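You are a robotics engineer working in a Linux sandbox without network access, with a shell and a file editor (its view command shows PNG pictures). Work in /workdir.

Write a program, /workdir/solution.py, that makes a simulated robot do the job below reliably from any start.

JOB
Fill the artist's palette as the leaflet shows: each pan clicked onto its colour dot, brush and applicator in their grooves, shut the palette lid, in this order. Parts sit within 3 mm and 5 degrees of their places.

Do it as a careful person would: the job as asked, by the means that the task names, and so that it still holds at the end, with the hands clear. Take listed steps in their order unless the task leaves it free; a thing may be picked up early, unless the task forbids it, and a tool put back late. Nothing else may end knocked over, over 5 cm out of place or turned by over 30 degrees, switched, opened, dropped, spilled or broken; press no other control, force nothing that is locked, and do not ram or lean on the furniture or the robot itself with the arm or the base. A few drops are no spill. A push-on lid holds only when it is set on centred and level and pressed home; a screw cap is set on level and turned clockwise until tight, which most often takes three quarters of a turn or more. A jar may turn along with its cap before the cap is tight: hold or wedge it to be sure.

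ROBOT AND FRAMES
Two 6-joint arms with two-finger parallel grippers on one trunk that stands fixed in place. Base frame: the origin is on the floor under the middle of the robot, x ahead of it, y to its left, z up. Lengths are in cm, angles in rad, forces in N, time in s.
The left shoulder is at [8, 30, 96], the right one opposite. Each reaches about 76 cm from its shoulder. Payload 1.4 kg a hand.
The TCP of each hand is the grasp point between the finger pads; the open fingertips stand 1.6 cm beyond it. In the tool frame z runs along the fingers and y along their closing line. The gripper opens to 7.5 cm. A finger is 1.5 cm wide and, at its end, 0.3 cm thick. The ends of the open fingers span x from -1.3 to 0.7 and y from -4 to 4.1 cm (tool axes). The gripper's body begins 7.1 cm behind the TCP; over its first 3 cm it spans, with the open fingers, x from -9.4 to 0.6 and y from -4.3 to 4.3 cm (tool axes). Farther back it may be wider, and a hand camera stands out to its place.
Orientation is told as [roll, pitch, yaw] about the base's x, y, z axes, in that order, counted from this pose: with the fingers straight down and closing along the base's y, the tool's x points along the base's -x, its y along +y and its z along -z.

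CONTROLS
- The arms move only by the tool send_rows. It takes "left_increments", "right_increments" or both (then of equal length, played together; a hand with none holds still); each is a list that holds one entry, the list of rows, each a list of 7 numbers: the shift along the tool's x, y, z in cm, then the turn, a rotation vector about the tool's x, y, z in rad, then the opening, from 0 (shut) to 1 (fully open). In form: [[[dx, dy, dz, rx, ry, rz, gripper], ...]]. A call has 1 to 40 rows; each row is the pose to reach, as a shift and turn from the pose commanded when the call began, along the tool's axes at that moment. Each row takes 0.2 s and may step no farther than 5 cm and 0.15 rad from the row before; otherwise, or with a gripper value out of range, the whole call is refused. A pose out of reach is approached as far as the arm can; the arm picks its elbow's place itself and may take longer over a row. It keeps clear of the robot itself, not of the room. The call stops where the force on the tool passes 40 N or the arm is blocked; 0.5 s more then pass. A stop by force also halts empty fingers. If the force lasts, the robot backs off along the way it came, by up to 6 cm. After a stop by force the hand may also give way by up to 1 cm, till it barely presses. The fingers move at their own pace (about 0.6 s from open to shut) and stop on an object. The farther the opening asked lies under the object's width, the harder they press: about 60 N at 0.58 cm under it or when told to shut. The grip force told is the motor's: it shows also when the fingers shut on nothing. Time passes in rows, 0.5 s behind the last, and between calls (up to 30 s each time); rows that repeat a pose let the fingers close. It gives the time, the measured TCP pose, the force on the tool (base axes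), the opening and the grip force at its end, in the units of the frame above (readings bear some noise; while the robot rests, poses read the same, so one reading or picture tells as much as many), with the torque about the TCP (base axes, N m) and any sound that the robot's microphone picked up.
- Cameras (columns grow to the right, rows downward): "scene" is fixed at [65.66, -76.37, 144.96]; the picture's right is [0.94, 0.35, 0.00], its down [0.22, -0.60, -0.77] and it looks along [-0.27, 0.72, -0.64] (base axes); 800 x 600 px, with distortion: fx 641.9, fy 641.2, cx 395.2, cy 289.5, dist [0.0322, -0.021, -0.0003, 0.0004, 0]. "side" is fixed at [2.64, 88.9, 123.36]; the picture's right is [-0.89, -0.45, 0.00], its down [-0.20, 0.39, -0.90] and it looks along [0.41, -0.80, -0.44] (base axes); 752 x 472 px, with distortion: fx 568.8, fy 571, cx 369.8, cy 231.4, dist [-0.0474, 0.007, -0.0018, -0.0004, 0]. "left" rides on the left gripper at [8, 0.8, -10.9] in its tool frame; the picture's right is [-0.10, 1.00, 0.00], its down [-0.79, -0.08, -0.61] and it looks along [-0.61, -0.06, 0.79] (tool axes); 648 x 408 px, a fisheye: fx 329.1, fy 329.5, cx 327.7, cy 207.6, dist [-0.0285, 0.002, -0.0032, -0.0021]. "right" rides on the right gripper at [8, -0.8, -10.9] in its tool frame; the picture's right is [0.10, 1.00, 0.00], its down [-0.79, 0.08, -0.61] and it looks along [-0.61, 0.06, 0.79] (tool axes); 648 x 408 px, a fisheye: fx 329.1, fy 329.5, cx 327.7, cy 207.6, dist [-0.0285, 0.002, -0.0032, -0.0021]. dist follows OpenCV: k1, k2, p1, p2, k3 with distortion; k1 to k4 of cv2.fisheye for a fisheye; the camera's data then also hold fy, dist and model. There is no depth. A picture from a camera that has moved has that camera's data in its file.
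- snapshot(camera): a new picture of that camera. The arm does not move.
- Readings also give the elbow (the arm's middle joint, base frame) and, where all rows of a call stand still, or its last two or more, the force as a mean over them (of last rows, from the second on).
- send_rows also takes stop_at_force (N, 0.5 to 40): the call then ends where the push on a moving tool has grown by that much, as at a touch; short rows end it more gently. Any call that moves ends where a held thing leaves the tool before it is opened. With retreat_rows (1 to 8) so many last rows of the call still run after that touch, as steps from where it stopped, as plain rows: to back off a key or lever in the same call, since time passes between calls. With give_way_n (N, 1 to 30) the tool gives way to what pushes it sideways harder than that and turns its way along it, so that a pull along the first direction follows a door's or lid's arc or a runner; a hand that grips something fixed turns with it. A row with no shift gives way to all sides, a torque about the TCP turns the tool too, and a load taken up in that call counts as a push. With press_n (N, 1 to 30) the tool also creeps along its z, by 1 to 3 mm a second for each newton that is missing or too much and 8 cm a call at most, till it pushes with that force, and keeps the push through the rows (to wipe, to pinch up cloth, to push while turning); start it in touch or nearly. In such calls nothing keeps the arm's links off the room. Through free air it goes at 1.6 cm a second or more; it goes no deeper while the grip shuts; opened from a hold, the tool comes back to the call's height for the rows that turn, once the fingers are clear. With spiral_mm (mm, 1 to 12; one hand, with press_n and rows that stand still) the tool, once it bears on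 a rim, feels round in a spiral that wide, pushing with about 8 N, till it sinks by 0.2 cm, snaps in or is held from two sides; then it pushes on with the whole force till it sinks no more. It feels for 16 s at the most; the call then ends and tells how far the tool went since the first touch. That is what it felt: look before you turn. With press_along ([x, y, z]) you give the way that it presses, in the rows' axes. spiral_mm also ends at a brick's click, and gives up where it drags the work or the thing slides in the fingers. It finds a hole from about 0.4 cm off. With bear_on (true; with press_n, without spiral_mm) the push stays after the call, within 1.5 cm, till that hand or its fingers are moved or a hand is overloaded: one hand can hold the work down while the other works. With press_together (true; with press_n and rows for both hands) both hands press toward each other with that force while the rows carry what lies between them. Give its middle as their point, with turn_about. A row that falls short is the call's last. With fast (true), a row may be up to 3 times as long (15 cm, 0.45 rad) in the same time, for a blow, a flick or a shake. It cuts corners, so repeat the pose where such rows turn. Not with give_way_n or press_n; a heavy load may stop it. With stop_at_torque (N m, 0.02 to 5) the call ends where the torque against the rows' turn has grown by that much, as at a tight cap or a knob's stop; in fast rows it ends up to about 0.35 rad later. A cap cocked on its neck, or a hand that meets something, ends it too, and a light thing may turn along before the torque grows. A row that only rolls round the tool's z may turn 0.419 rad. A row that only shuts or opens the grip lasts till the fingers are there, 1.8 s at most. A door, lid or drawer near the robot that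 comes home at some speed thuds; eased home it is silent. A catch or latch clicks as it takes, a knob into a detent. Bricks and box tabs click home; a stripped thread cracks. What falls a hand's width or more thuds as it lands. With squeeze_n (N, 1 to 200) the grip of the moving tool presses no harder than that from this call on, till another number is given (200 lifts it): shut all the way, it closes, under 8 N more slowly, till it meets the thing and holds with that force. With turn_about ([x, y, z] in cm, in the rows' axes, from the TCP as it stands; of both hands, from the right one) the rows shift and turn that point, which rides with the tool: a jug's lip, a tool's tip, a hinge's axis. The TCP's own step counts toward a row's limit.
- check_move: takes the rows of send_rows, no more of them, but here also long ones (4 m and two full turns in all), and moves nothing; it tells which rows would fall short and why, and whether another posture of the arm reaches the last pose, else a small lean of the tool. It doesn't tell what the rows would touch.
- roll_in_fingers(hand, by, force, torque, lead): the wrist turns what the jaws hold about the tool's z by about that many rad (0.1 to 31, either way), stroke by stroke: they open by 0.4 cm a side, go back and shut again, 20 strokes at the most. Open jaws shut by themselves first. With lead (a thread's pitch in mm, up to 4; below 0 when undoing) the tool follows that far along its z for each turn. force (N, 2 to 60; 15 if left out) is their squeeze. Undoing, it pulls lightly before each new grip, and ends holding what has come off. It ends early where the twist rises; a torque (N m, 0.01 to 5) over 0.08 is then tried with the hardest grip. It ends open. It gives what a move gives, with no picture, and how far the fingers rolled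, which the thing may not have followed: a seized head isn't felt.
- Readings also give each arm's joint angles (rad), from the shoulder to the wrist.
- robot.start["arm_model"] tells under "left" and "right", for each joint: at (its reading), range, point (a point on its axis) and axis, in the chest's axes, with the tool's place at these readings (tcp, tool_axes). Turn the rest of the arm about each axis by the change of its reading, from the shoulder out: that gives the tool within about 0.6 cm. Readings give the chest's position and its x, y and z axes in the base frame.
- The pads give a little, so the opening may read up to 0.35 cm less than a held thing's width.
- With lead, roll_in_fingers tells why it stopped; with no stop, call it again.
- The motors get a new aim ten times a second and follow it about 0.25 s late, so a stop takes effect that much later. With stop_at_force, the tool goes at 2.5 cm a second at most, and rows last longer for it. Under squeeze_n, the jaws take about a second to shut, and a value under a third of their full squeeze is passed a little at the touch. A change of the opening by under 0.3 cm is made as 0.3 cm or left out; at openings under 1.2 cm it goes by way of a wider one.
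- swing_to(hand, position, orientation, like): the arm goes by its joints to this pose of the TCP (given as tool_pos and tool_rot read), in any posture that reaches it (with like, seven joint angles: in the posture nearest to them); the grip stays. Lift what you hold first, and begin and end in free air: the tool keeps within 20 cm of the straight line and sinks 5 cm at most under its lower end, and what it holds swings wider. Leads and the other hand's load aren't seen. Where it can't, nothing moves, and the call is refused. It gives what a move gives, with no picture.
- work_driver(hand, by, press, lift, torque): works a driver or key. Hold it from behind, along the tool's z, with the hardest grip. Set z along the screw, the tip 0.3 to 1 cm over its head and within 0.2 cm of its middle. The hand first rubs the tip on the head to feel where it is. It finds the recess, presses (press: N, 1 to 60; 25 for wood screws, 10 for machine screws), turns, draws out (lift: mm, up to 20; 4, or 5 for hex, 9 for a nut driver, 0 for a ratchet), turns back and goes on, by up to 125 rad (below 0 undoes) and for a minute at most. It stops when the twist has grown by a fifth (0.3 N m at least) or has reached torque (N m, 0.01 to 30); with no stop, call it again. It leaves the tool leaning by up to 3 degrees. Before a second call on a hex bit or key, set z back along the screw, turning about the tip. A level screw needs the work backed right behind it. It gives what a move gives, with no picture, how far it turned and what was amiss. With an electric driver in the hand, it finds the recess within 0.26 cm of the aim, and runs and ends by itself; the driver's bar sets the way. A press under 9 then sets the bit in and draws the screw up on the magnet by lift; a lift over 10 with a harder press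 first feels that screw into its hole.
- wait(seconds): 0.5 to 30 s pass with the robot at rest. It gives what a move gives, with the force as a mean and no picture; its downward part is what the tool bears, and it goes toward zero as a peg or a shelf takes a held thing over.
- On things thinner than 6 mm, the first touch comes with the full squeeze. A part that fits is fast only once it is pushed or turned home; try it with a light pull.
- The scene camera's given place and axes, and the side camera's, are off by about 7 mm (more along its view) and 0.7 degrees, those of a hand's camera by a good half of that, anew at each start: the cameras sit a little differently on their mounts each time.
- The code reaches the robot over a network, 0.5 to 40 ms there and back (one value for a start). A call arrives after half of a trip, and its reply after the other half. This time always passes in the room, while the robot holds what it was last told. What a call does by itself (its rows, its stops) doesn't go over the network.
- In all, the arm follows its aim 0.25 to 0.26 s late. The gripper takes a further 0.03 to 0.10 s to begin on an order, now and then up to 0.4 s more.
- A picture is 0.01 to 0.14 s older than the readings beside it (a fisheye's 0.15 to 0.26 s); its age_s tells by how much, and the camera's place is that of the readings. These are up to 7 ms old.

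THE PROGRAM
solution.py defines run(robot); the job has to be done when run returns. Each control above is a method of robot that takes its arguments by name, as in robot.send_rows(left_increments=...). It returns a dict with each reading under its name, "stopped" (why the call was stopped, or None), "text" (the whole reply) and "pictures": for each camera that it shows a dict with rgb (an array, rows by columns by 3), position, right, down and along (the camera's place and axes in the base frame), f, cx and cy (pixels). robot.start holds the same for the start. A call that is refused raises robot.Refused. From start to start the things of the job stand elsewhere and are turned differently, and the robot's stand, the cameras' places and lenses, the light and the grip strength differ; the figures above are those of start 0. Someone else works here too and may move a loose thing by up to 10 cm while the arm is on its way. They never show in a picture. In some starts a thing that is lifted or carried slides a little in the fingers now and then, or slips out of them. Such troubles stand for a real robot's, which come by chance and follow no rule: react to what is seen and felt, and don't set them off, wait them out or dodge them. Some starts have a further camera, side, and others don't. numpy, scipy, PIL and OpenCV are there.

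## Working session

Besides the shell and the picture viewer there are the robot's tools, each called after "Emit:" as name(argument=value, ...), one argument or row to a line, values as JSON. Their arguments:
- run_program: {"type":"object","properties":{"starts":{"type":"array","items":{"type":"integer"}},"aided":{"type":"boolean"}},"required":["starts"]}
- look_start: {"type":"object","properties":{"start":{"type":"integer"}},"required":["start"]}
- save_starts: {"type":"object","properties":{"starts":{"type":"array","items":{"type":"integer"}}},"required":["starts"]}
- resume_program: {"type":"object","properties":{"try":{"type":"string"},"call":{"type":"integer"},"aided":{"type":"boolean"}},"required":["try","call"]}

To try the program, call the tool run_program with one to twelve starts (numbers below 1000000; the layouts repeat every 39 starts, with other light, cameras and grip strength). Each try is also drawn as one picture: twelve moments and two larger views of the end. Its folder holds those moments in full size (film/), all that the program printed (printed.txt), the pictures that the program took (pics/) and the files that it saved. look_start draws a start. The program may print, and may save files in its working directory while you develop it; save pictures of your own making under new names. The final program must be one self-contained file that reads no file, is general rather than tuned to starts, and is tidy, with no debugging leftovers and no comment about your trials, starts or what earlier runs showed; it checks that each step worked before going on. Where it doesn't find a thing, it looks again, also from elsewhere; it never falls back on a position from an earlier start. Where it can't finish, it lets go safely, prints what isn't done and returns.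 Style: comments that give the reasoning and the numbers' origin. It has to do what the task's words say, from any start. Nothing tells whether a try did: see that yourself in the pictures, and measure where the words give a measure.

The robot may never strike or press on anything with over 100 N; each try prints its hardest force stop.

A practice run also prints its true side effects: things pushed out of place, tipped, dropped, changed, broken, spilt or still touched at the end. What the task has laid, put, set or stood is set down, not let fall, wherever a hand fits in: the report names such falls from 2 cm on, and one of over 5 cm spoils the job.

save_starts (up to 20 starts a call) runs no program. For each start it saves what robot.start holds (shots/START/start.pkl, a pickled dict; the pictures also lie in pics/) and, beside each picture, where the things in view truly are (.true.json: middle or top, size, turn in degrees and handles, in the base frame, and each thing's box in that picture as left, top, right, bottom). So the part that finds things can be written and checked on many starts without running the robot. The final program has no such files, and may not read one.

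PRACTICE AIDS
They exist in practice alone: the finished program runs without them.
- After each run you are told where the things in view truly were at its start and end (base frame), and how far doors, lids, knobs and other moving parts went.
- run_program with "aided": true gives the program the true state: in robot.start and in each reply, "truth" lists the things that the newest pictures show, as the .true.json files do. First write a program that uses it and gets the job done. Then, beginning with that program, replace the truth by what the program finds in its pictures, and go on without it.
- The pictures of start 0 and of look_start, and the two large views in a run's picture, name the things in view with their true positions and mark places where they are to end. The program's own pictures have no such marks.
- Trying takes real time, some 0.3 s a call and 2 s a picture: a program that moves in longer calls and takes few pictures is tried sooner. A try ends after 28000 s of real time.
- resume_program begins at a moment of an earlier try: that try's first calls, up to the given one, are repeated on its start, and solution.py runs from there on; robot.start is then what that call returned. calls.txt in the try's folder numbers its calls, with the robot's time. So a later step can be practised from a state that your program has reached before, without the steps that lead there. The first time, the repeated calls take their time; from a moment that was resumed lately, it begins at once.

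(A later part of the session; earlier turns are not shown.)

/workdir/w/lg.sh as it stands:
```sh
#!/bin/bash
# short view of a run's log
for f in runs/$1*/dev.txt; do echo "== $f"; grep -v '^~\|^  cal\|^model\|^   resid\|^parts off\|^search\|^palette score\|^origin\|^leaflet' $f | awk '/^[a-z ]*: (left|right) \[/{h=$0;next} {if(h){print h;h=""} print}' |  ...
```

Emit:
run_program(
  starts=[114,80,91,45,50,66,68,101,97,78],
  aided=true,
)

```text
start 114: the program ran to its end; ended at 2066 s after 939 calls; force stops 0; side effects: none; picture: runs/019_start114/film.png
truly, at the start (base frame, cm): palette brush middle [57.3, 46.6, 74.6], turned -175.0 degrees; shadow applicator middle [46.9, 17.9, 74.5], turned -178.0 degrees; cream eye shadow pan middle [36.5, 8.9, 74.5], turned -159.0 degrees; beige eye shadow pan middle [70.3, -23.1, 74.5], turned -13.0 degrees; orange eye shadow pan middle [39.7, 30.0, 74.5], turned 7.0 degrees; brown eye shadow pan middle [32.7, -20.3, 74.5], turned 116.0 degrees; pink eye shadow pan middle [44.8, -43.7, 74.5], turned -106.0 degrees; red eye shadow pan middle [60.7, 24.9, 74.5], turned -108.0 degrees; purple eye shadow pan middle [66.3, -11.6, 74.5], turned -113.0 degrees; black eye shadow pan middle [50.4, 23.6, 74.5], turned 17.0 degrees; yellow eye shadow pan middle [51.3, -24.2, 74.5], turned -63.0 degrees; green eye shadow pan middle [37.0, 18.7, 74.5], turned 20.0 degrees; teal eye shadow pan middle [36.4, -13.7, 74.5], turned -82.0 degrees; blue eye shadow pan middle [35.9, 1.9, 74.5], turned 1.0 degrees; pink blusher pan middle [44.3, -25.2, 74.5], turned 84.0 degrees; orange blusher pan middle [54.3, -30.4, 74.5], turned 30.0 degrees
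truly, at the end (base frame, cm): palette brush middle [45.2, 4.6, 75.5], turned -90.0 degrees; shadow applicator middle [45.2, -7.6, 75.4], turned -90.0 degrees; cream eye shadow pan middle [57.6, 9.9, 75.5], turned 97.0 degrees; beige eye shadow pan middle [57.6, 5.7, 75.5], turned -86.0 degrees; orange eye shadow pan middle [57.6, 1.5, 75.5], turned -142.0 degrees; brown eye shadow pan middle [57.6, -2.7, 75.5], turned -110.0 degrees; pink eye shadow pan middle [53.4, 9.9, 75.5], turned -136.0 degrees; red eye shadow pan middle [53.4, 5.7, 75.5], turned 104.0 degrees; purple eye shadow pan middle [53.4, 1.5, 75.5], turned 37.0 degrees; black eye shadow pan middle [53.4, -2.7, 75.5], turned -3.0 degrees; yellow eye shadow pan middle [49.2, 9.9, 75.5], turned 12.0 degrees; green eye shadow pan middle [49.2, 5.7, 75.5], turned -72.0 degrees; teal eye shadow pan middle [49.2, 1.5, 75.5], turned 39.0 degrees; blue eye shadow pan middle [49.2, -2.7, 75.5], turned 105.0 degrees; pink blusher pan middle [57.6, -8.6, 75.5], turned -90.0 degrees; orange blusher pan middle [53.4, -8.6, 75.5], turned -90.0 degrees
purple pan: the lid does not follow the fingers
The palette is filled and shut.

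start 80: the program ran to its end; ended at 1559 s after 714 calls; force stops 0; side effects: none; picture: runs/019_start80/film.png
truly, at the start (base frame, cm): palette brush middle [44.4, 32.3, 74.6], turned -173.0 degrees; shadow applicator middle [59.3, 21.1, 74.5], turned 36.0 degrees; cream eye shadow pan middle [34.4, 4.7, 74.5], turned 35.0 degrees; beige eye shadow pan middle [67.5, -18.1, 74.5], turned 178.0 degrees; orange eye shadow pan middle [42.7, 22.4, 74.5], turned 165.0 degrees; brown eye shadow pan middle [70.4, -33.4, 74.5], turned 23.0 degrees; pink eye shadow pan middle [40.0, -38.3, 74.5], turned 148.0 degrees; red eye shadow pan middle [50.5, 26.3, 74.5], turned 63.0 degrees; purple eye shadow pan middle [55.6, -29.3, 74.5], turned -13.0 degrees; black eye shadow pan middle [39.0, 38.7, 74.5], turned -177.0 degrees; yellow eye shadow pan middle [57.0, -35.9, 74.5], turned -88.0 degrees; green eye shadow pan middle [34.6, -5.5, 74.5], turned -75.0 degrees; teal eye shadow pan middle [52.0, -40.5, 74.5], turned -114.0 degrees; blue eye shadow pan middle [47.2, 14.7, 74.5], turned -104.0 degrees; pink blusher pan middle [35.6, -33.4, 74.5], turned 3.0 degrees; orange blusher pan middle [49.5, -50.1, 74.5], turned 44.0 degrees
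truly, at the end (base frame, cm): palette brush middle [45.1, -0.3, 75.5], turned -90.0 degrees; shadow applicator middle [45.1, -12.5, 75.4], turned -90.0 degrees; cream eye shadow pan middle [57.5, 4.9, 75.5], turned -101.0 degrees; beige eye shadow pan middle [57.5, 0.7, 75.5], turned -78.0 degrees; orange eye shadow pan middle [57.5, -3.5, 75.5], turned -121.0 degrees; brown eye shadow pan middle [57.5, -7.7, 75.5], turned -60.0 degrees; pink eye shadow pan middle [53.3, 4.9, 75.5], turned 87.0 degrees; red eye shadow pan middle [53.3, 0.7, 75.5], turned 105.0 degrees; purple eye shadow pan middle [53.3, -3.5, 75.5], turned -31.0 degrees; black eye shadow pan middle [53.3, -7.7, 75.5], turned 3.0 degrees; yellow eye shadow pan middle [49.1, 4.9, 75.5], turned -59.0 degrees; green eye shadow pan middle [49.1, 0.7, 75.5], turned 164.0 degrees; teal eye shadow pan middle [49.1, -3.5, 75.5], turned -145.0 degrees; blue eye shadow pan middle [49.1, -7.7, 75.5], turned -158.0 degrees; pink blusher pan middle [57.5, -13.6, 75.5], turned -90.0 degrees; orange blusher pan middle [53.3, -13.6, 75.5], turned -90.0 degrees
The palette is filled and shut.

start 91: the program ran to its end; ended at 1617 s after 752 calls; force stops 0; side effects: none; picture: runs/019_start91/film.png
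truly, at the start (base frame, cm): palette brush middle [30.4, 36.8, 74.6], turned -39.0 degrees; shadow applicator middle [22.1, 21.1, 74.5], turned -144.0 degrees; cream eye shadow pan middle [18.6, 10.5, 74.5], turned -97.0 degrees; beige eye shadow pan middle [23.3, -31.0, 74.5], turned -123.0 degrees; orange eye shadow pan middle [21.7, -11.7, 74.5], turned -34.0 degrees; brown eye shadow pan middle [31.4, -26.8, 74.5], turned -160.0 degrees; pink eye shadow pan middle [21.3, -36.0, 74.5], turned -70.0 degrees; red eye shadow pan middle [38.8, 14.4, 74.5], turned -34.0 degrees; purple eye shadow pan middle [47.0, -40.9, 74.5], turned 13.0 degrees; black eye shadow pan middle [28.4, 22.1, 74.5], turned 4.0 degrees; yellow eye shadow pan middle [49.1, -48.0, 74.5], turned -156.0 degrees; green eye shadow pan middle [19.2, 1.1, 74.5], turned -56.0 degrees; teal eye shadow pan middle [21.2, -22.3, 74.5], turned 113.0 degrees; blue eye shadow pan middle [25.5, 27.5, 74.5], turned 78.0 degrees; pink blusher pan middle [29.5, -35.2, 74.5], turned -122.0 degrees; orange blusher pan middle [27.0, -52.7, 74.5], turned -49.0 degrees
truly, at the end (base frame, cm): palette brush middle [30.0, -0.4, 75.5], turned -90.0 degrees; shadow applicator middle [30.0, -12.6, 75.4], turned 90.0 degrees; cream eye shadow pan middle [42.4, 4.8, 75.5], turned 142.0 degrees; beige eye shadow pan middle [42.4, 0.6, 75.5], turned 26.0 degrees; orange eye shadow pan middle [42.4, -3.6, 75.5], turned 41.0 degrees; brown eye shadow pan middle [42.4, -7.8, 75.5], turned -114.0 degrees; pink eye shadow pan middle [38.2, 4.8, 75.5], turned -70.0 degrees; red eye shadow pan middle [38.2, 0.6, 75.5], turned -51.0 degrees; purple eye shadow pan middle [38.2, -3.6, 75.5], turned 74.0 degrees; black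 eye shadow pan middle [38.2, -7.8, 75.5], turned 98.0 degrees; yellow eye shadow pan middle [34.0, 4.8, 75.5], turned -109.0 degrees; green eye shadow pan middle [34.0, 0.6, 75.5], turned -41.0 degrees; teal eye shadow pan middle [34.0, -3.6, 75.5], turned 127.0 degrees; blue eye shadow pan middle [34.0, -7.8, 75.5], turned 109.0 degrees; pink blusher pan middle [42.4, -13.7, 75.5], turned 90.0 degrees; orange blusher pan middle [38.2, -13.7, 75.5], turned 91.0 degrees
brown blusher: it has not gone home
The palette is filled and shut.

start 45: the program ran to its end; ended at 1656 s after 759 calls; force stops 0; side effects: none; picture: runs/019_start45/film.png
truly, at the start (base frame, cm): palette brush middle [43.8, 36.4, 74.6], turned -128.0 degrees; shadow applicator middle [35.5, 28.9, 74.5], turned 107.0 degrees; cream eye shadow pan middle [35.4, 6.9, 74.5], turned 49.0 degrees; beige eye shadow pan middle [34.3, -7.4, 74.5], turned -168.0 degrees; orange eye shadow pan middle [50.8, 26.7, 74.5], turned 167.0 degrees; brown eye shadow pan middle [70.4, -15.9, 74.5], turned -92.0 degrees; pink eye shadow pan middle [53.2, -25.0, 74.5], turned -27.0 degrees; red eye shadow pan middle [38.4, 18.5, 74.5], turned 44.0 degrees; purple eye shadow pan middle [67.4, -23.4, 74.5], turned 82.0 degrees; black eye shadow pan middle [64.6, 12.0, 74.5], turned -104.0 degrees; yellow eye shadow pan middle [40.1, -12.7, 74.5], turned -85.0 degrees; green eye shadow pan middle [65.2, 28.7, 74.5], turned 74.0 degrees; teal eye shadow pan middle [48.8, -12.6, 74.5], turned 79.0 degrees; blue eye shadow pan middle [55.1, 44.4, 74.5], turned 38.0 degrees; pink blusher pan middle [53.6, -12.9, 74.5], turned 87.0 degrees; orange blusher pan middle [35.7, -0.1, 74.5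], turned 16.0 degrees
truly, at the end (base frame, cm): palette brush middle [45.1, 9.6, 75.5], turned -90.0 degrees; shadow applicator middle [45.2, -2.6, 75.4], turned -90.0 degrees; cream eye shadow pan middle [57.5, 14.9, 75.5], turned -176.0 degrees; beige eye shadow pan middle [57.5, 10.7, 75.5], turned -80.0 degrees; orange eye shadow pan middle [57.5, 6.5, 75.5], turned -178.0 degrees; brown eye shadow pan middle [57.6, 2.3, 75.5], turned -164.0 degrees; pink eye shadow pan middle [53.3, 14.9, 75.5], turned 107.0 degrees; red eye shadow pan middle [53.3, 10.7, 75.5], turned 133.0 degrees; purple eye shadow pan middle [53.3, 6.5, 75.5], turned -113.0 degrees; black eye shadow pan middle [53.4, 2.3, 75.5], turned 13.0 degrees; yellow eye shadow pan middle [49.1, 14.9, 75.5], turned -116.0 degrees; green eye shadow pan middle [49.1, 10.7, 75.5], turned 28.0 degrees; teal eye shadow pan middle [49.1, 6.5, 75.5], turned 168.0 degrees; blue eye shadow pan middle [49.2, 2.3, 75.5], turned 157.0 degrees; pink blusher pan middle [57.6, -3.6, 75.5], turned -90.0 degrees; orange blusher pan middle [53.4, -3.6, 75.5], turned -90.0 degrees
The palette is filled and shut.

start 50: the program ran to its end; ended at 1786 s after 815 calls; force stops 0; side effects: none; picture: runs/019_start50/film.png
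truly, at the start (base frame, cm): palette brush middle [44.9, 40.8, 74.6], turned 8.0 degrees; shadow applicator middle [60.3, 36.9, 74.5], turned -92.0 degrees; cream eye shadow pan middle [43.3, 35.8, 74.5], turned 146.0 degrees; beige eye shadow pan middle [34.1, 1.3, 74.5], turned 56.0 degrees; orange eye shadow pan middle [56.1, 43.9, 74.5], turned -12.0 degrees; brown eye shadow pan middle [71.6, -26.5, 74.5], turned 119.0 degrees; pink eye shadow pan middle [61.0, -19.1, 74.5], turned 74.0 degrees; red eye shadow pan middle [65.3, 31.6, 74.5], turned -69.0 degrees; purple eye shadow pan middle [35.9, 9.7, 74.5], turned -132.0 degrees; black eye shadow pan middle [48.7, 53.8, 74.5], turned 86.0 degrees; yellow eye shadow pan middle [34.5, -19.7, 74.5], turned -4.0 degrees; green eye shadow pan middle [32.2, 40.8, 74.5], turned 3.0 degrees; teal eye shadow pan middle [48.1, -15.0, 74.5], turned -119.0 degrees; blue eye shadow pan middle [69.6, 18.3, 74.5], turned 5.0 degrees; pink blusher pan middle [66.3, -1.2, 74.5], turned 0.0 degrees; orange blusher pan middle [37.9, -12.3, 74.5], turned -18.0 degrees
truly, at the end (base frame, cm): palette brush middle [45.2, 19.6, 75.5], turned -90.0 degrees; shadow applicator middle [45.2, 7.5, 75.4], turned 90.0 degrees; cream eye shadow pan middle [57.6, 24.9, 75.5], turned 41.0 degrees; beige eye shadow pan middle [57.6, 20.7, 75.5], turned -4.0 degrees; orange eye shadow pan middle [57.6, 16.5, 75.5], turned 122.0 degrees; brown eye shadow pan middle [57.6, 12.3, 75.5], turned 61.0 degrees; pink eye shadow pan middle [53.4, 24.9, 75.5], turned 133.0 degrees; red eye shadow pan middle [53.4, 20.7, 75.5], turned -56.0 degrees; purple eye shadow pan middle [53.4, 16.5, 75.5], turned -102.0 degrees; black eye shadow pan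 middle [53.4, 12.3, 75.5], turned 101.0 degrees; yellow eye shadow pan middle [49.2, 24.9, 75.5], turned -95.0 degrees; green eye shadow pan middle [49.2, 20.7, 75.5], turned -16.0 degrees; teal eye shadow pan middle [49.2, 16.5, 75.5], turned -75.0 degrees; blue eye shadow pan middle [49.2, 12.3, 75.5], turned -40.0 degrees; pink blusher pan middle [57.6, 6.4, 75.5], turned -89.0 degrees; orange blusher pan middle [53.4, 6.4, 75.5], turned 90.0 degrees
pink blusher: the left arm did not get there: stopped in row 12 (left hand): the arm was blocked (hand on something outside); the commanded pose is now the measured one
The palette is filled and shut.

start 66: the program ran to its end; ended at 1512 s after 697 calls; force stops 0; side effects: none; picture: runs/019_start66/film.png
truly, at the start (base frame, cm): palette brush middle [46.7, 50.9, 74.6], turned -144.0 degrees; shadow applicator middle [52.9, 39.6, 74.5], turned 170.0 degrees; cream eye shadow pan middle [37.1, 50.9, 74.5], turned -74.0 degrees; beige eye shadow pan middle [52.8, -15.5, 74.5], turned -82.0 degrees; orange eye shadow pan middle [55.8, 52.2, 74.5], turned -35.0 degrees; brown eye shadow pan middle [29.6, 3.5, 74.5], turned -43.0 degrees; pink eye shadow pan middle [39.3, -21.3, 74.5], turned 168.0 degrees; red eye shadow pan middle [44.8, 61.4, 74.5], turned -36.0 degrees; purple eye shadow pan middle [68.3, 8.9, 74.5], turned -105.0 degrees; black eye shadow pan middle [36.3, 41.6, 74.5], turned -31.0 degrees; yellow eye shadow pan middle [37.1, -5.1, 74.5], turned 168.0 degrees; green eye shadow pan middle [35.4, 35.2, 74.5], turned 40.0 degrees; teal eye shadow pan middle [31.5, 18.5, 74.5], turned -74.0 degrees; blue eye shadow pan middle [54.7, 33.2, 74.5], turned -83.0 degrees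; pink blusher pan middle [48.2, -5.5, 74.5], turned 125.0 degrees; orange blusher pan middle [60.4, -12.0, 74.5], turned -143.0 degrees
truly, at the end (base frame, cm): palette brush middle [40.1, 19.6, 75.5], turned -90.0 degrees; shadow applicator middle [40.1, 7.5, 75.4], turned -90.0 degrees; cream eye shadow pan middle [52.5, 24.9, 75.5], turned -164.0 degrees; beige eye shadow pan middle [52.4, 20.7, 75.5], turned -54.0 degrees; orange eye shadow pan middle [52.4, 16.5, 75.5], turned -35.0 degrees; brown eye shadow pan middle [52.4, 12.3, 75.5], turned -88.0 degrees; pink eye shadow pan middle [48.3, 24.9, 75.5], turned -102.0 degrees; red eye shadow pan middle [48.2, 20.7, 75.5], turned -37.0 degrees; purple eye shadow pan middle [48.2, 16.5, 75.5], turned -81.0 degrees; black eye shadow pan middle [48.2, 12.3, 75.5], turned -77.0 degrees; yellow eye shadow pan middle [44.1, 24.9, 75.5], turned -179.0 degrees; green eye shadow pan middle [44.0, 20.7, 75.5], turned 10.0 degrees; teal eye shadow pan middle [44.0, 16.5, 75.5], turned -75.0 degrees; blue eye shadow pan middle [44.0, 12.3, 75.5], turned -147.0 degrees; pink blusher pan middle [52.4, 6.4, 75.5], turned -90.0 degrees; orange blusher pan middle [48.2, 6.4, 75.5], turned 90.0 degrees
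The palette is filled and shut.

start 68: the program ran to its end; ended at 1624 s after 705 calls; force stops 0; side effects: none; picture: runs/019_start68/film.png
truly, at the start (base frame, cm): palette brush middle [56.9, 34.4, 74.6], turned -69.0 degrees; shadow applicator middle [55.0, 48.8, 74.5], turned 174.0 degrees; cream eye shadow pan middle [49.9, 21.0, 74.5], turned -145.0 degrees; beige eye shadow pan middle [38.9, -29.7, 74.5], turned 24.0 degrees; orange eye shadow pan middle [63.7, 26.3, 74.5], turned -154.0 degrees; brown eye shadow pan middle [54.0, -23.7, 74.5], turned 74.0 degrees; pink eye shadow pan middle [33.4, 5.5, 74.5], turned 159.0 degrees; red eye shadow pan middle [38.0, 22.1, 74.5], turned -92.0 degrees; purple eye shadow pan middle [47.9, -19.6, 74.5], turned 104.0 degrees; black eye shadow pan middle [46.5, 34.8, 74.5], turned -149.0 degrees; yellow eye shadow pan middle [42.0, -17.5, 74.5], turned -93.0 degrees; green eye shadow pan middle [34.8, 33.4, 74.5], turned 104.0 degrees; teal eye shadow pan middle [40.3, -23.6, 74.5], turned 6.0 degrees; blue eye shadow pan middle [45.2, 29.1, 74.5], turned -51.0 degrees; pink blusher pan middle [74.3, -11.2, 74.5], turned -160.0 degrees; orange blusher pan middle [73.5, -18.1, 74.5], turned 40.0 degrees
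truly, at the end (base frame, cm): palette brush middle [56.9, 34.4, 74.6], turned -69.0 degrees; shadow applicator middle [55.0, 48.8, 74.5], turned 174.0 degrees; cream eye shadow pan middle [57.6, 14.9, 75.5], turned 169.0 degrees; beige eye shadow pan middle [57.6, 10.7, 75.5], turned 11.0 degrees; orange eye shadow pan middle [57.6, 6.5, 75.5], turned 174.0 degrees; brown eye shadow pan middle [57.6, 2.3, 75.5], turned 60.0 degrees; pink eye shadow pan middle [53.4, 14.9, 75.5], turned -96.0 degrees; red eye shadow pan middle [53.4, 10.7, 75.5], turned 162.0 degrees; purple eye shadow pan middle [53.4, 6.5, 75.5], turned 59.0 degrees; black eye shadow pan middle [53.4, 2.3, 75.5], turned -59.0 degrees; yellow eye shadow pan middle [49.2, 14.9, 75.5], turned -19.0 degrees; green eye shadow pan middle [49.2, 10.7, 75.5], turned 74.0 degrees; teal eye shadow pan middle [49.2, 6.5, 75.5], turned 154.0 degrees; blue eye shadow pan middle [49.2, 2.3, 75.5], turned 172.0 degrees; pink blusher pan middle [74.3, -11.2, 74.5], turned -160.0 degrees; orange blusher pan middle [53.4, -3.6, 75.5], turned -91.0 degrees
pink blusher: it lies out of reach
pink blusher: it lies out of reach
pink blusher: it lies out of reach
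pink blusher: it lies out of reach
pink blusher: it lies out of reach
pink blusher: it lies out of reach
pink blusher: it lies out of reach
pink blusher: it lies out of reach
pink blusher: it lies out of reach
pink blusher: it lies out of reach
pink blusher: it lies out of reach
pink blusher: it lies out of reach
stopped: the palette is not full
Not done: the pink blusher is not in its place; the brush is not in its place; the applicator is not in its place; the lid is not shut

start 101: the program ran to its end; ended at 1600 s after 729 calls; force stops 0; side effects: none; picture: runs/019_start101/film.png
truly, at the start (base frame, cm): palette brush middle [45.7, 51.5, 74.6], turned 41.0 degrees; shadow applicator middle [27.8, 28.5, 74.5], turned 94.0 degrees; cream eye shadow pan middle [32.4, 34.4, 74.5], turned 93.0 degrees; beige eye shadow pan middle [66.6, -7.2, 74.5], turned -161.0 degrees; orange eye shadow pan middle [39.6, 35.6, 74.5], turned -78.0 degrees; brown eye shadow pan middle [52.4, -23.6, 74.5], turned 26.0 degrees; pink eye shadow pan middle [30.4, -7.4, 74.5], turned 120.0 degrees; red eye shadow pan middle [23.1, 26.8, 74.5], turned -104.0 degrees; purple eye shadow pan middle [40.0, -10.5, 74.5], turned 17.0 degrees; black eye shadow pan middle [50.0, 31.2, 74.5], turned 135.0 degrees; yellow eye shadow pan middle [26.9, -19.3, 74.5], turned -55.0 degrees; green eye shadow pan middle [49.9, 36.6, 74.5], turned 82.0 degrees; teal eye shadow pan middle [58.0, -2.7, 74.5], turned -86.0 degrees; blue eye shadow pan middle [25.6, 41.1, 74.5], turned 55.0 degrees; pink blusher pan middle [26.3, -0.9, 74.5], turned 132.0 degrees; orange blusher pan middle [64.9, 2.6, 74.5], turned -21.0 degrees
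truly, at the end (base frame, cm): palette brush middle [35.2, 19.7, 75.5], turned -90.0 degrees; shadow applicator middle [35.2, 7.5, 75.4], turned -90.0 degrees; cream eye shadow pan middle [47.6, 24.9, 75.5], turned 18.0 degrees; beige eye shadow pan middle [47.6, 20.7, 75.5], turned -71.0 degrees; orange eye shadow pan middle [47.6, 16.5, 75.5], turned -154.0 degrees; brown eye shadow pan middle [47.6, 12.3, 75.5], turned -49.0 degrees; pink eye shadow pan middle [43.4, 24.9, 75.5], turned 165.0 degrees; red eye shadow pan middle [43.4, 20.7, 75.5], turned -178.0 degrees; purple eye shadow pan middle [43.4, 16.5, 75.5], turned -59.0 degrees; black eye shadow pan middle [43.4, 12.3, 75.5], turned 48.0 degrees; yellow eye shadow pan middle [39.2, 24.9, 75.5], turned -116.0 degrees; green eye shadow pan middle [39.2, 20.7, 75.5], turned 66.0 degrees; teal eye shadow pan middle [39.2, 16.5, 75.5], turned -172.0 degrees; blue eye shadow pan middle [39.2, 12.3, 75.5], turned -20.0 degrees; pink blusher pan middle [47.6, 6.4, 75.5], turned -90.0 degrees; orange blusher pan middle [43.4, 6.4, 75.5], turned 91.0 degrees
The palette is filled and shut.

start 97: the program ran to its end; ended at 1526 s after 700 calls; force stops 0; side effects: none; picture: runs/019_start97/film.png
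truly, at the start (base frame, cm): palette brush middle [57.3, 50.6, 74.6], turned -159.0 degrees; shadow applicator middle [64.7, 24.4, 74.5], turned 101.0 degrees; cream eye shadow pan middle [42.4, 44.7, 74.5], turned 51.0 degrees; beige eye shadow pan middle [47.4, -22.4, 74.5], turned 34.0 degrees; orange eye shadow pan middle [51.6, 32.8, 74.5], turned 159.0 degrees; brown eye shadow pan middle [47.5, -35.6, 74.5], turned 26.0 degrees; pink eye shadow pan middle [46.8, 23.8, 74.5], turned -145.0 degrees; red eye shadow pan middle [38.7, 35.9, 74.5], turned 52.0 degrees; purple eye shadow pan middle [54.2, -30.2, 74.5], turned 131.0 degrees; black eye shadow pan middle [57.2, 26.5, 74.5], turned 127.0 degrees; yellow eye shadow pan middle [71.2, -14.9, 74.5], turned 158.0 degrees; green eye shadow pan middle [34.8, 25.5, 74.5], turned -113.0 degrees; teal eye shadow pan middle [41.4, -27.6, 74.5], turned 130.0 degrees; blue eye shadow pan middle [64.1, 34.9, 74.5], turned -3.0 degrees; pink blusher pan middle [54.5, -21.0, 74.5], turned -162.0 degrees; orange blusher pan middle [43.5, -16.5, 74.5], turned 93.0 degrees
truly, at the end (base frame, cm): palette brush middle [45.1, 9.6, 75.5], turned -90.0 degrees; shadow applicator middle [45.0, -2.5, 75.4], turned -90.0 degrees; cream eye shadow pan middle [57.6, 14.8, 75.5], turned -115.0 degrees; beige eye shadow pan middle [57.5, 10.6, 75.5], turned -11.0 degrees; orange eye shadow pan middle [57.5, 6.4, 75.5], turned 169.0 degrees; brown eye shadow pan middle [57.5, 2.2, 75.5], turned -4.0 degrees; pink eye shadow pan middle [53.4, 14.8, 75.5], turned 154.0 degrees; red eye shadow pan middle [53.3, 10.6, 75.5], turned 95.0 degrees; purple eye shadow pan middle [53.3, 6.4, 75.5], turned -155.0 degrees; black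 eye shadow pan middle [53.3, 2.2, 75.5], turned -54.0 degrees; yellow eye shadow pan middle [49.2, 14.9, 75.5], turned -141.0 degrees; green eye shadow pan middle [49.1, 10.7, 75.5], turned -129.0 degrees; teal eye shadow pan middle [49.1, 6.5, 75.5], turned -66.0 degrees; blue eye shadow pan middle [49.1, 2.3, 75.5], turned 101.0 degrees; pink blusher pan middle [57.5, -3.7, 75.5], turned 90.0 degrees; orange blusher pan middle [53.3, -3.7, 75.5], turned -91.0 degrees
The palette is filled and shut.

start 78: the program ran to its end; ended at 1529 s after 726 calls; force stops 0; side effects: none; picture: runs/019_start78/film.png
truly, at the start (base frame, cm): palette brush middle [47.9, 39.2, 74.6], turned 166.0 degrees; shadow applicator middle [25.7, 26.2, 74.5], turned -30.0 degrees; cream eye shadow pan middle [54.8, 21.8, 74.5], turned 30.0 degrees; beige eye shadow pan middle [44.7, -24.5, 74.5], turned -179.0 degrees; orange eye shadow pan middle [36.1, 46.2, 74.5], turned -142.0 degrees; brown eye shadow pan middle [44.2, -18.0, 74.5], turned -25.0 degrees; pink eye shadow pan middle [27.8, -4.7, 74.5], turned -124.0 degrees; red eye shadow pan middle [47.8, 31.6, 74.5], turned -156.0 degrees; purple eye shadow pan middle [35.1, -23.2, 74.5], turned 54.0 degrees; black eye shadow pan middle [44.2, 24.3, 74.5], turned 49.0 degrees; yellow eye shadow pan middle [38.2, -14.1, 74.5], turned -132.0 degrees; green eye shadow pan middle [34.6, 37.9, 74.5], turned -54.0 degrees; teal eye shadow pan middle [68.5, -14.7, 74.5], turned -40.0 degrees; blue eye shadow pan middle [25.2, 18.4, 74.5], turned 97.0 degrees; pink blusher pan middle [42.5, -34.2, 74.5], turned 136.0 degrees; orange blusher pan middle [37.7, -41.5, 74.5], turned -16.0 degrees
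truly, at the end (base frame, cm): palette brush middle [35.0, 9.6, 75.5], turned -90.0 degrees; shadow applicator middle [35.1, -2.7, 75.4], turned 90.0 degrees; cream eye shadow pan middle [47.5, 14.8, 75.5], turned -106.0 degrees; beige eye shadow pan middle [47.5, 10.6, 75.5], turned -74.0 degrees; orange eye shadow pan middle [47.4, 6.4, 75.5], turned 144.0 degrees; brown eye shadow pan middle [47.4, 2.2, 75.5], turned 110.0 degrees; pink eye shadow pan middle [43.3, 14.8, 75.5], turned -78.0 degrees; red eye shadow pan middle [43.3, 10.6, 75.5], turned 174.0 degrees; purple eye shadow pan middle [43.2, 6.4, 75.5], turned -172.0 degrees; black eye shadow pan middle [43.2, 2.2, 75.5], turned 33.0 degrees; yellow eye shadow pan middle [39.1, 14.9, 75.5], turned 138.0 degrees; green eye shadow pan middle [39.1, 10.7, 75.5], turned -63.0 degrees; teal eye shadow pan middle [39.0, 6.5, 75.5], turned -12.0 degrees; blue eye shadow pan middle [39.0, 2.3, 75.5], turned 112.0 degrees; pink blusher pan middle [47.4, -3.7, 75.5], turned -90.0 degrees; orange blusher pan middle [43.2, -3.7, 75.5], turned 90.0 degrees
green pan: it has not gone home
The palette is filled and shut.
```

```bash
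cd /workdir && w/lg.sh 019_start114 150 40; w/lg.sh 019_start91 150 30;  w/lg.sh 019_start50 150 30; w/lg.sh 019_start78 150 30
```

```text
== runs/019_start114/dev.txt
beige pan: right [ 17. -33.] tilt 42 skew 0.00 to [-18.89  15.19] t=208
  spot moved [-0.96 -5.58 -0.    0.  ] [vs truth [-0.19  0.18  0.05] tilt 0]
pink pan: left [-19. -15.] tilt 0 skew 0.00 to home t=602
  bearing at -0.10 [vs truth [-0.2  -0.1  -0.05] tilt 2]
  held at [ 0.17  0.06  0.5  -0.  ] share 0.63 inhand [-0.02  0.    0.   -0.  ] model [-0.1  -0.    0.08] [vs truth [-0.18 -0.09  0.05] tilt 2]
red pan: left [ 8. 15.] tilt -12 skew 0.00 to home t=815
  push 23 heard snap
lid 130 to 86: right [ 17.66 -19.91  11.59   1.02   1.36   0.54]
  clasp 86.0 score 0.75
lid 86 to 70: left [ 6.67  1.31 16.52 -1.17  0.89  0.3 ]
  clasp 76.2 score 0.87
lid 76 to 85: left [ 3.92  1.5  16.38 -1.37  1.21  0.13]
  clasp 77.5 score 0.84
lid 77 to 85: left [ 4.2   1.51 16.44 -1.34  1.04 -2.89]
  clasp 77.2 score 0.82
lid 77 to 85: left [ 4.2   1.5  16.43 -1.32  0.98 -2.91]
  clasp 77.8 score 0.86
lid 78 to 85: left [ 4.27  1.38 16.32 -1.41  0.85  0.38]
  clasp 77.5 score 0.80
lid 78 to 85: left [ 4.28  1.47 16.42 -1.28  0.95  0.3 ]
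  clasp 77.8 score 0.82
SETBACK purple pan: the lid does not follow the fingers
purple pan: right rakes [ 13.81 -18.61  -0.75   0.82   0.85   1.18] by [-0.57 -2.94] lid 78
  raked, tip off [ 0.03  0.57 -0.12]
  part off [-0.37 -2.65 -0.   -0.  ]
lid 78 to 130: right [  4.55 -19.96  15.37   1.02   1.46   0.15]
  clasp 128.2 score 0.37
black pan: left [-3. 14.] tilt 24 skew 0.00 to home t=1144
  bearing at 0.03 [vs truth [-0.31  0.02  0.08] tilt 6]
  held at [-0.05  0.12  0.5  -0.  ] share 0.50 inhand [-0.1  -0.01 -0.    0.  ] model [-0.01 -0.1   0.15] [vs truth [-0.4   0.07  0.05] tilt 6]
  bearing at -0.04 [vs truth [-0.34  0.07  0.01] tilt 6]
  held at [-0.02  0.06  0.5  -0.  ] share 0.57 inhand [-0.05  0.01 -0.    0.  ] model [0.03 0.01 0.16] [vs truth [-0.37  0.11  0.05] tilt 6]
  bearing at 0.03 [vs truth [-0.34  0.05  0.08] tilt 6]
  held at [ 0.04 -0.12  0.5  -0.  ] share 0.60 inhand [ 0.04 -0.   -0.    0.  ] model [0.07 0.02 0.13] [vs truth [-0.31  0.03  0.05] tilt 6]
  released after 10: err [ 0.31 -0.31  0.   -0.  ] share 0.43 [vs truth [ 0.06 -0.26 -0.15] tilt 1]
orange blusher: right [-19. -10.] tilt -9 skew 0.00 to home t=1655
  bearing at -0.24 [vs truth [-0.16 -0.11 -0.19] a0.0 tilt 0]
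brush: left [-3. 20.] tilt -3 skew 0.00 to home t=1866
  stick proud -0.07 [vs truth [-0.14 -0.05  0.  ] a0.0 tilt 0]
applicator: right [-19. -10.] tilt 0 skew 0.00 to home t=1838
== runs/019_start91/dev.txt
cream pan: left [-20.   6.] tilt -27 skew 0.00 to home t=89
  bearing at -0.07 [vs truth [-0.01 -0.07 -0.02] tilt 1]
  held at [ 0.14 -0.21  0.5  -0.  ] share 0.90 inhand [-0.01 -0.01 -0.    0.  ] model [ 0.05 -0.02  0.08] [vs truth [-0.01 -0.06  0.05] tilt 1]
black pan: left [-10.  17.] tilt 0 skew 0.00 to home t=605
  spot moved [-3.1  -4.71 -0.    0.  ] [vs truth [-0.04 -0.05  0.05] tilt 0]
yellow pan: right [ 11. -53.] tilt 0 skew 0.00 to home t=654
  held at [ 0.36  0.44  0.85 -0.  ] share 0.57 inhand [ 0.5   0.06  0.03 -0.  ] model [ 0.17 -0.02 -0.01] [vs truth [ 0.11  0.09 -0.4 ] tilt 1]
orange blusher: right [-11. -58.] tilt 0 skew 0.00 to home t=1110
lid 130 to 97: right [ 17.97 -20.4   11.96   1.58   0.8    3.53]
  clasp 101.2 score 0.87
brown blusher: right [ 21. -19.] tilt 24 skew 0.00 to [ -9.   -30.27] t=1192
lid 102 to 130: right [ 11.16 -20.6   15.79   1.56   1.09   3.6 ]
  clasp 128.5 score 0.63
brown blusher: right [ -9. -30.] tilt 0 skew 0.00 to home t=1258
  push 23 heard 
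  push 30 heard 
  push 36 heard 
SETBACK brown blusher: it has not gone home
brush: left [-9. 33.] tilt 0 skew 0.00 to home t=1026
  released after 3: err [-0.03  0.14  0.    0.01] share 0.40 [vs truth [ 0.03 -0.01  0.  ] a0.5 tilt 0]
  stick proud -0.02 [vs truth [ 0.06 -0.15  0.  ] a0.0 tilt 0]
applicator: left [-9. 15.] tilt 6 skew -0.00 to home t=1483
  stick proud -0.00 [vs truth [ 0.06 -0.15 -0.03] a0.0 tilt 0]
inspect brush [0.   0.04 0.   0.  ] 35.2
inspect applicator [0.   0.06 0.   0.  ] 44.6
lid 130 to 70: right [ 17.13 -20.78  10.96   1.61   0.89   3.47]
  clasp 76.2 score 0.49
lid 77 to 13: left [ 4.38  1.   15.06 -1.25  1.04 -2.12]
HEARD thud t=1608.0
  clasp -1.0 score 0.35
== runs/019_start50/dev.txt
orange pan: left [ 3. 19.] tilt -3 skew 0.00 to home t=288
  bearing at -0.21 [vs truth [-0.04 -0.04 -0.06] tilt 0]
brown pan: right [ 19. -52.] tilt 45 skew 0.00 to [-18.89   0.18] t=187
  spot: brown pan not there False
red pan: left [12.  7.] tilt -18 skew 0.00 to home t=590
  spot moved [1.19 0.21 0.   0.  ] [vs truth [1.1  0.16 0.05] tilt 0]
red pan: left [13.  7.] tilt 33 skew 0.00 to [-18.78  -5.13] t=598
  spot moved [-0.95 -0.22 -0.    0.  ] [vs truth [ 0.15 -0.07  0.05] tilt 0]
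black pan: left [-4. 29.] tilt 3 skew 0.00 to home t=793
  bearing at -0.22 [vs truth [-0.16 -0.13  0.03] tilt 0]
yellow pan: left [-19. -45.] tilt -12 skew 0.00 to home t=839
  bearing at -0.08 [vs truth [-0.14 -0.11 -0.03] tilt 1]
  held at [-0.19  0.05  0.5   0.  ] share 0.83 inhand [-0.01  0.01 -0.    0.  ] model [-0.35  0.05  0.25] [vs truth [-0.14 -0.1   0.05] tilt 1]
  bearing at -0.07 [vs truth [-0.14 -0.15 -0.02] tilt 0]
  held at [-0.01  0.02  0.5  -0.  ] share 0.80 inhand [-0.03  0.01 -0.    0.  ] model [-0.4  -0.02  0.26] [vs truth [-0.16 -0.13  0.05] tilt 0]
  bearing at -0.06 [vs truth [-0.15 -0.16 -0.01] tilt 1]
  held at [-0.11  0.    0.5  -0.  ] share 0.87 inhand [-0.01  0.01 -0.    0.  ] model [-0.4  -0.    0.28] [vs truth [-0.16 -0.15  0.05] tilt 1]
green pan: left [-21.  16.] tilt 0 skew 0.00 to home t=966
  spot moved [ 4.8  -8.41 -0.    0.  ] [vs truth [-0.05  0.07  0.05] tilt 0]
teal pan: left [-19. -10.] tilt 0 skew 0.00 to home t=1040
lid 130 to 82: left [17.73  0.44 11.67 -1.05  1.47 -0.36]
  clasp 83.8 score 0.50
lid 83 to 14: right [  6.05 -20.19  15.46   1.     0.82   1.99]
blue pan: left [17. -7.] tilt 36 skew 0.00 to [-18.83  -5.17] t=1151
  clasp 76.8 score 0.27
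lid 77 to 130: left [ 4.44  0.26 15.22 -0.97  1.55 -0.27]
  clasp 129.8 score 0.56
pink blusher: left [-19. -15.] tilt -18 skew -0.00 to home t=1289
  spot moved [ 0.15  0.73 -0.    0.01] [vs truth [-0.2  -0.02  0.05] a0.4 tilt 0]
  released after 5: err [ 0.13  0.06 -0.   -0.02] share 0.66 [vs truth [-0.22 -0.09 -0.25] a-0.1 tilt 7]
== runs/019_start78/dev.txt
beige pan: right [  1. -40.] tilt -27 skew 0.00 to home t=208
  bearing at -0.22 [vs truth [-0.1  -0.01 -0.07] tilt 0]
brown pan: right [  1. -33.] tilt -3 skew 0.00 to home t=345
  spot moved [-3.02 -6.94 -0.    0.  ] [vs truth [-0.13 -0.08  0.05] tilt 0]
pink pan: left [-15. -20.] tilt 0 skew 0.00 to home t=398
  bearing at -0.25 [vs truth [-0.03 -0.11  0.  ] tilt 1]
yellow pan: left [ -5. -29.] tilt -6 skew 0.00 to home t=654
  bearing at -0.23 [vs truth [-0.08 -0.11  0.02] tilt 0]
green pan: left [-9. 23.] tilt 0 skew 0.00 to home t=707
  bearing at -0.16 [vs truth [ 0.01 -0.18 -0.01] tilt 5]
  released after 4: err [ 0.12 -0.04  0.   -0.  ] share 0.23 [vs truth [ 0.47 -0.89 -0.45] tilt 28]
  push 23 heard 
  push 30 heard 
  push 36 heard 
SETBACK green pan: it has not gone home
green pan: left [-4. -4.] tilt -9 skew 0.00 to [-19.15  -9.96] t=779
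  spot: green pan not there True
green pan: left [-19. -10.] tilt -9 skew 0.00 to home t=800
  spot moved [-1.22  0.42 -0.    0.  ] [vs truth [-0.07 -0.13  0.05] tilt 0]
teal pan: right [ 25. -30.] tilt 39 skew 0.00 to [-8.88 10.2 ] t=619
  spot: teal pan not there False
teal pan: right [ 25. -29.] tilt 39 skew 0.00 to [-8.88 10.2 ] t=881
  spot: teal pan not there True
orange blusher: right [ -6. -56.] tilt 0 skew -0.00 to home t=1091
lid 130 to 97: left [16.53  0.5  10.25 -1.12  1.54 -0.52]
  clasp 101.0 score 0.39
brown blusher: right [ 18. -22.] tilt 27 skew 0.00 to [-19.   -14.73] t=1169
lid 101 to 130: right [ 10.97 -20.67  15.91   1.28   1.6    0.43]
  clasp 129.2 score 0.39
brush: left [ 5. 24.] tilt -3 skew 0.00 to home t=1192
```

```bash
cd /workdir && cat runs/019*/dev.txt | grep -o 'bearing at [-0-9.]*' | awk '{printf "%.1f\n",$3}' | sort -n | uniq -c | tr '\n' ';'; echo; cat runs/019*/dev.txt | grep -o 'stick proud [-0-9.]*' | cut -d' ' -f3 | sort -n | tr '\n' ' '; echo; cat runs/019*/dev.txt | grep -o 'push [0-9]* heard [a-z]*' | sort | uniq -c; grep -h 'HEARD' runs/019*/dev.txt | grep -v '^~' | cut -c1-30 | tr '\n' ';'; echo; grep -h 'clasp' runs/019*/dev.txt | tr '\n' ';'; echo;  grep -n 'pink blusher\|orange blusher\|lid ' runs/019_start68/dev.txt | grep -v parts | cut -c1-140 | awk '!s[substr($0,6,60)]++' | head; grep '^~parts:' runs/019_start68/dev.txt | tail -4 | cut -c1-200; grep 'leaflet' runs/019_start68/dev.txt; grep -o ' 29:([^)]*)' w/leaf.txt
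```

```text
      2 -0.7;     10 -0.6;     24 -0.5;     59 -0.4;     45 -0.3;     20 -0.2;     20 -0.1;      8 -0.0;      2 0.0;
-0.07 -0.06 -0.04 -0.03 -0.03 -0.02 -0.02 -0.01 -0.01 -0.01 -0.00 0.01 0.01 0.02 0.02 0.05 0.05 0.07 
      5 push 16 heard 
    146 push 16 heard snap
      3 push 23 heard 
      2 push 23 heard snap
      2 push 30 heard 
      2 push 36 heard 
HEARD thud t=1593.0;HEARD thud t=2057.2;HEARD thud t=1649.4;HEARD thud t=1778.1;HEARD thud t=1493.0;HEARD thud t=1519.3;HEARD thud t=1551.7;HEARD thud t=1608.0;HEARD thud t=1502.7;
  clasp 100.5 score 0.42;  clasp 88.5 score 0.40;  clasp 129.2 score 0.43;  clasp 75.0 score 0.50;  clasp -1.8 score 0.50;  clasp 86.0 score 0.75;  clasp 76.2 score 0.87;  clasp 77.5 score 0.84;  clasp 77.2 score 0.82;  clasp 77.8 score 0.86;  clasp 77.5 score 0.80;  clasp 77.8 score 0.82;  clasp 128.2 score 0.37;  clasp 75.2 score 0.71;  clasp -1.2 score 0.76;  clasp 86.0 score 0.37;  clasp 77.0 score 0.48;  clasp 130.5 score 0.59;  clasp 74.0 score 0.46;  clasp -1.2 score 0.72;  clasp 83.8 score 0.50;  clasp 76.8 score 0.27;  clasp 129.8 score 0.56;  clasp 82.5 score 0.50;  clasp 75.5 score 0.42;  clasp -2.2 score 0.70;  clasp 69.2 score 0.06;  clasp 69.2 score 0.06;  clasp 70.5 score 0.54;  clasp 39.8 score 0.07;  clasp 129.8 score 0.47;  clasp 67.8 score 0.36;  clasp -3.0 score 0.00;  clasp -3.0 score 0.00;  clasp -0.8 score 0.42;  clasp 101.0 score 0.39;  clasp 129.2 score 0.39;  clasp 80.0 score 0.50;  clasp 77.0 score 0.48;  clasp -0.8 score 0.56;  clasp 85.8 score 0.71;  clasp 129.5 score 0.40;  clasp 75.2 score 0.49;  clasp -1.5 score 0.40;  clasp 101.2 score 0.87;  clasp 128.5 score 0.63;  clasp 76.2 score 0.49;  clasp -1.0 score 0.35;  clasp 69.2 score 0.25;  clasp -3.0 score 0.00;  clasp -3.0 score 0.00;  clasp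 -3.0 score 0.12;  clasp -3.0 score 0.53;
541:search: missing [('pink blusher', False)] unseen 67
547:SETBACK pink blusher: it lies out of reach
583:orange blusher: right [ 19. -33.] tilt 51 skew -0.30 to [-13.87 -34.87] t=1303
590:orange blusher: right [-13. -34.] tilt -15 skew -0.00 to home t=1333
~parts: pink blusher [ 21. -26.]; brush [ 3.7 19.7]; applicator [ 1.8 34.2]
~parts: pink blusher [ 21.  -26.1]; brush [ 3.7 19.7]; applicator [ 1.8 34.2]
~parts: pink blusher [ 21.1 -26. ]; brush [ 3.7 19.7]; applicator [ 1.8 34.2]
~parts: pink blusher [ 20.9 -26.1]; brush [ 3.7 19.7]; applicator [ 1.8 34.2]
leaflet [ 0.68 15.5  -1.85]
 29:(0.89 x15.2 a0 y-2.4)
```

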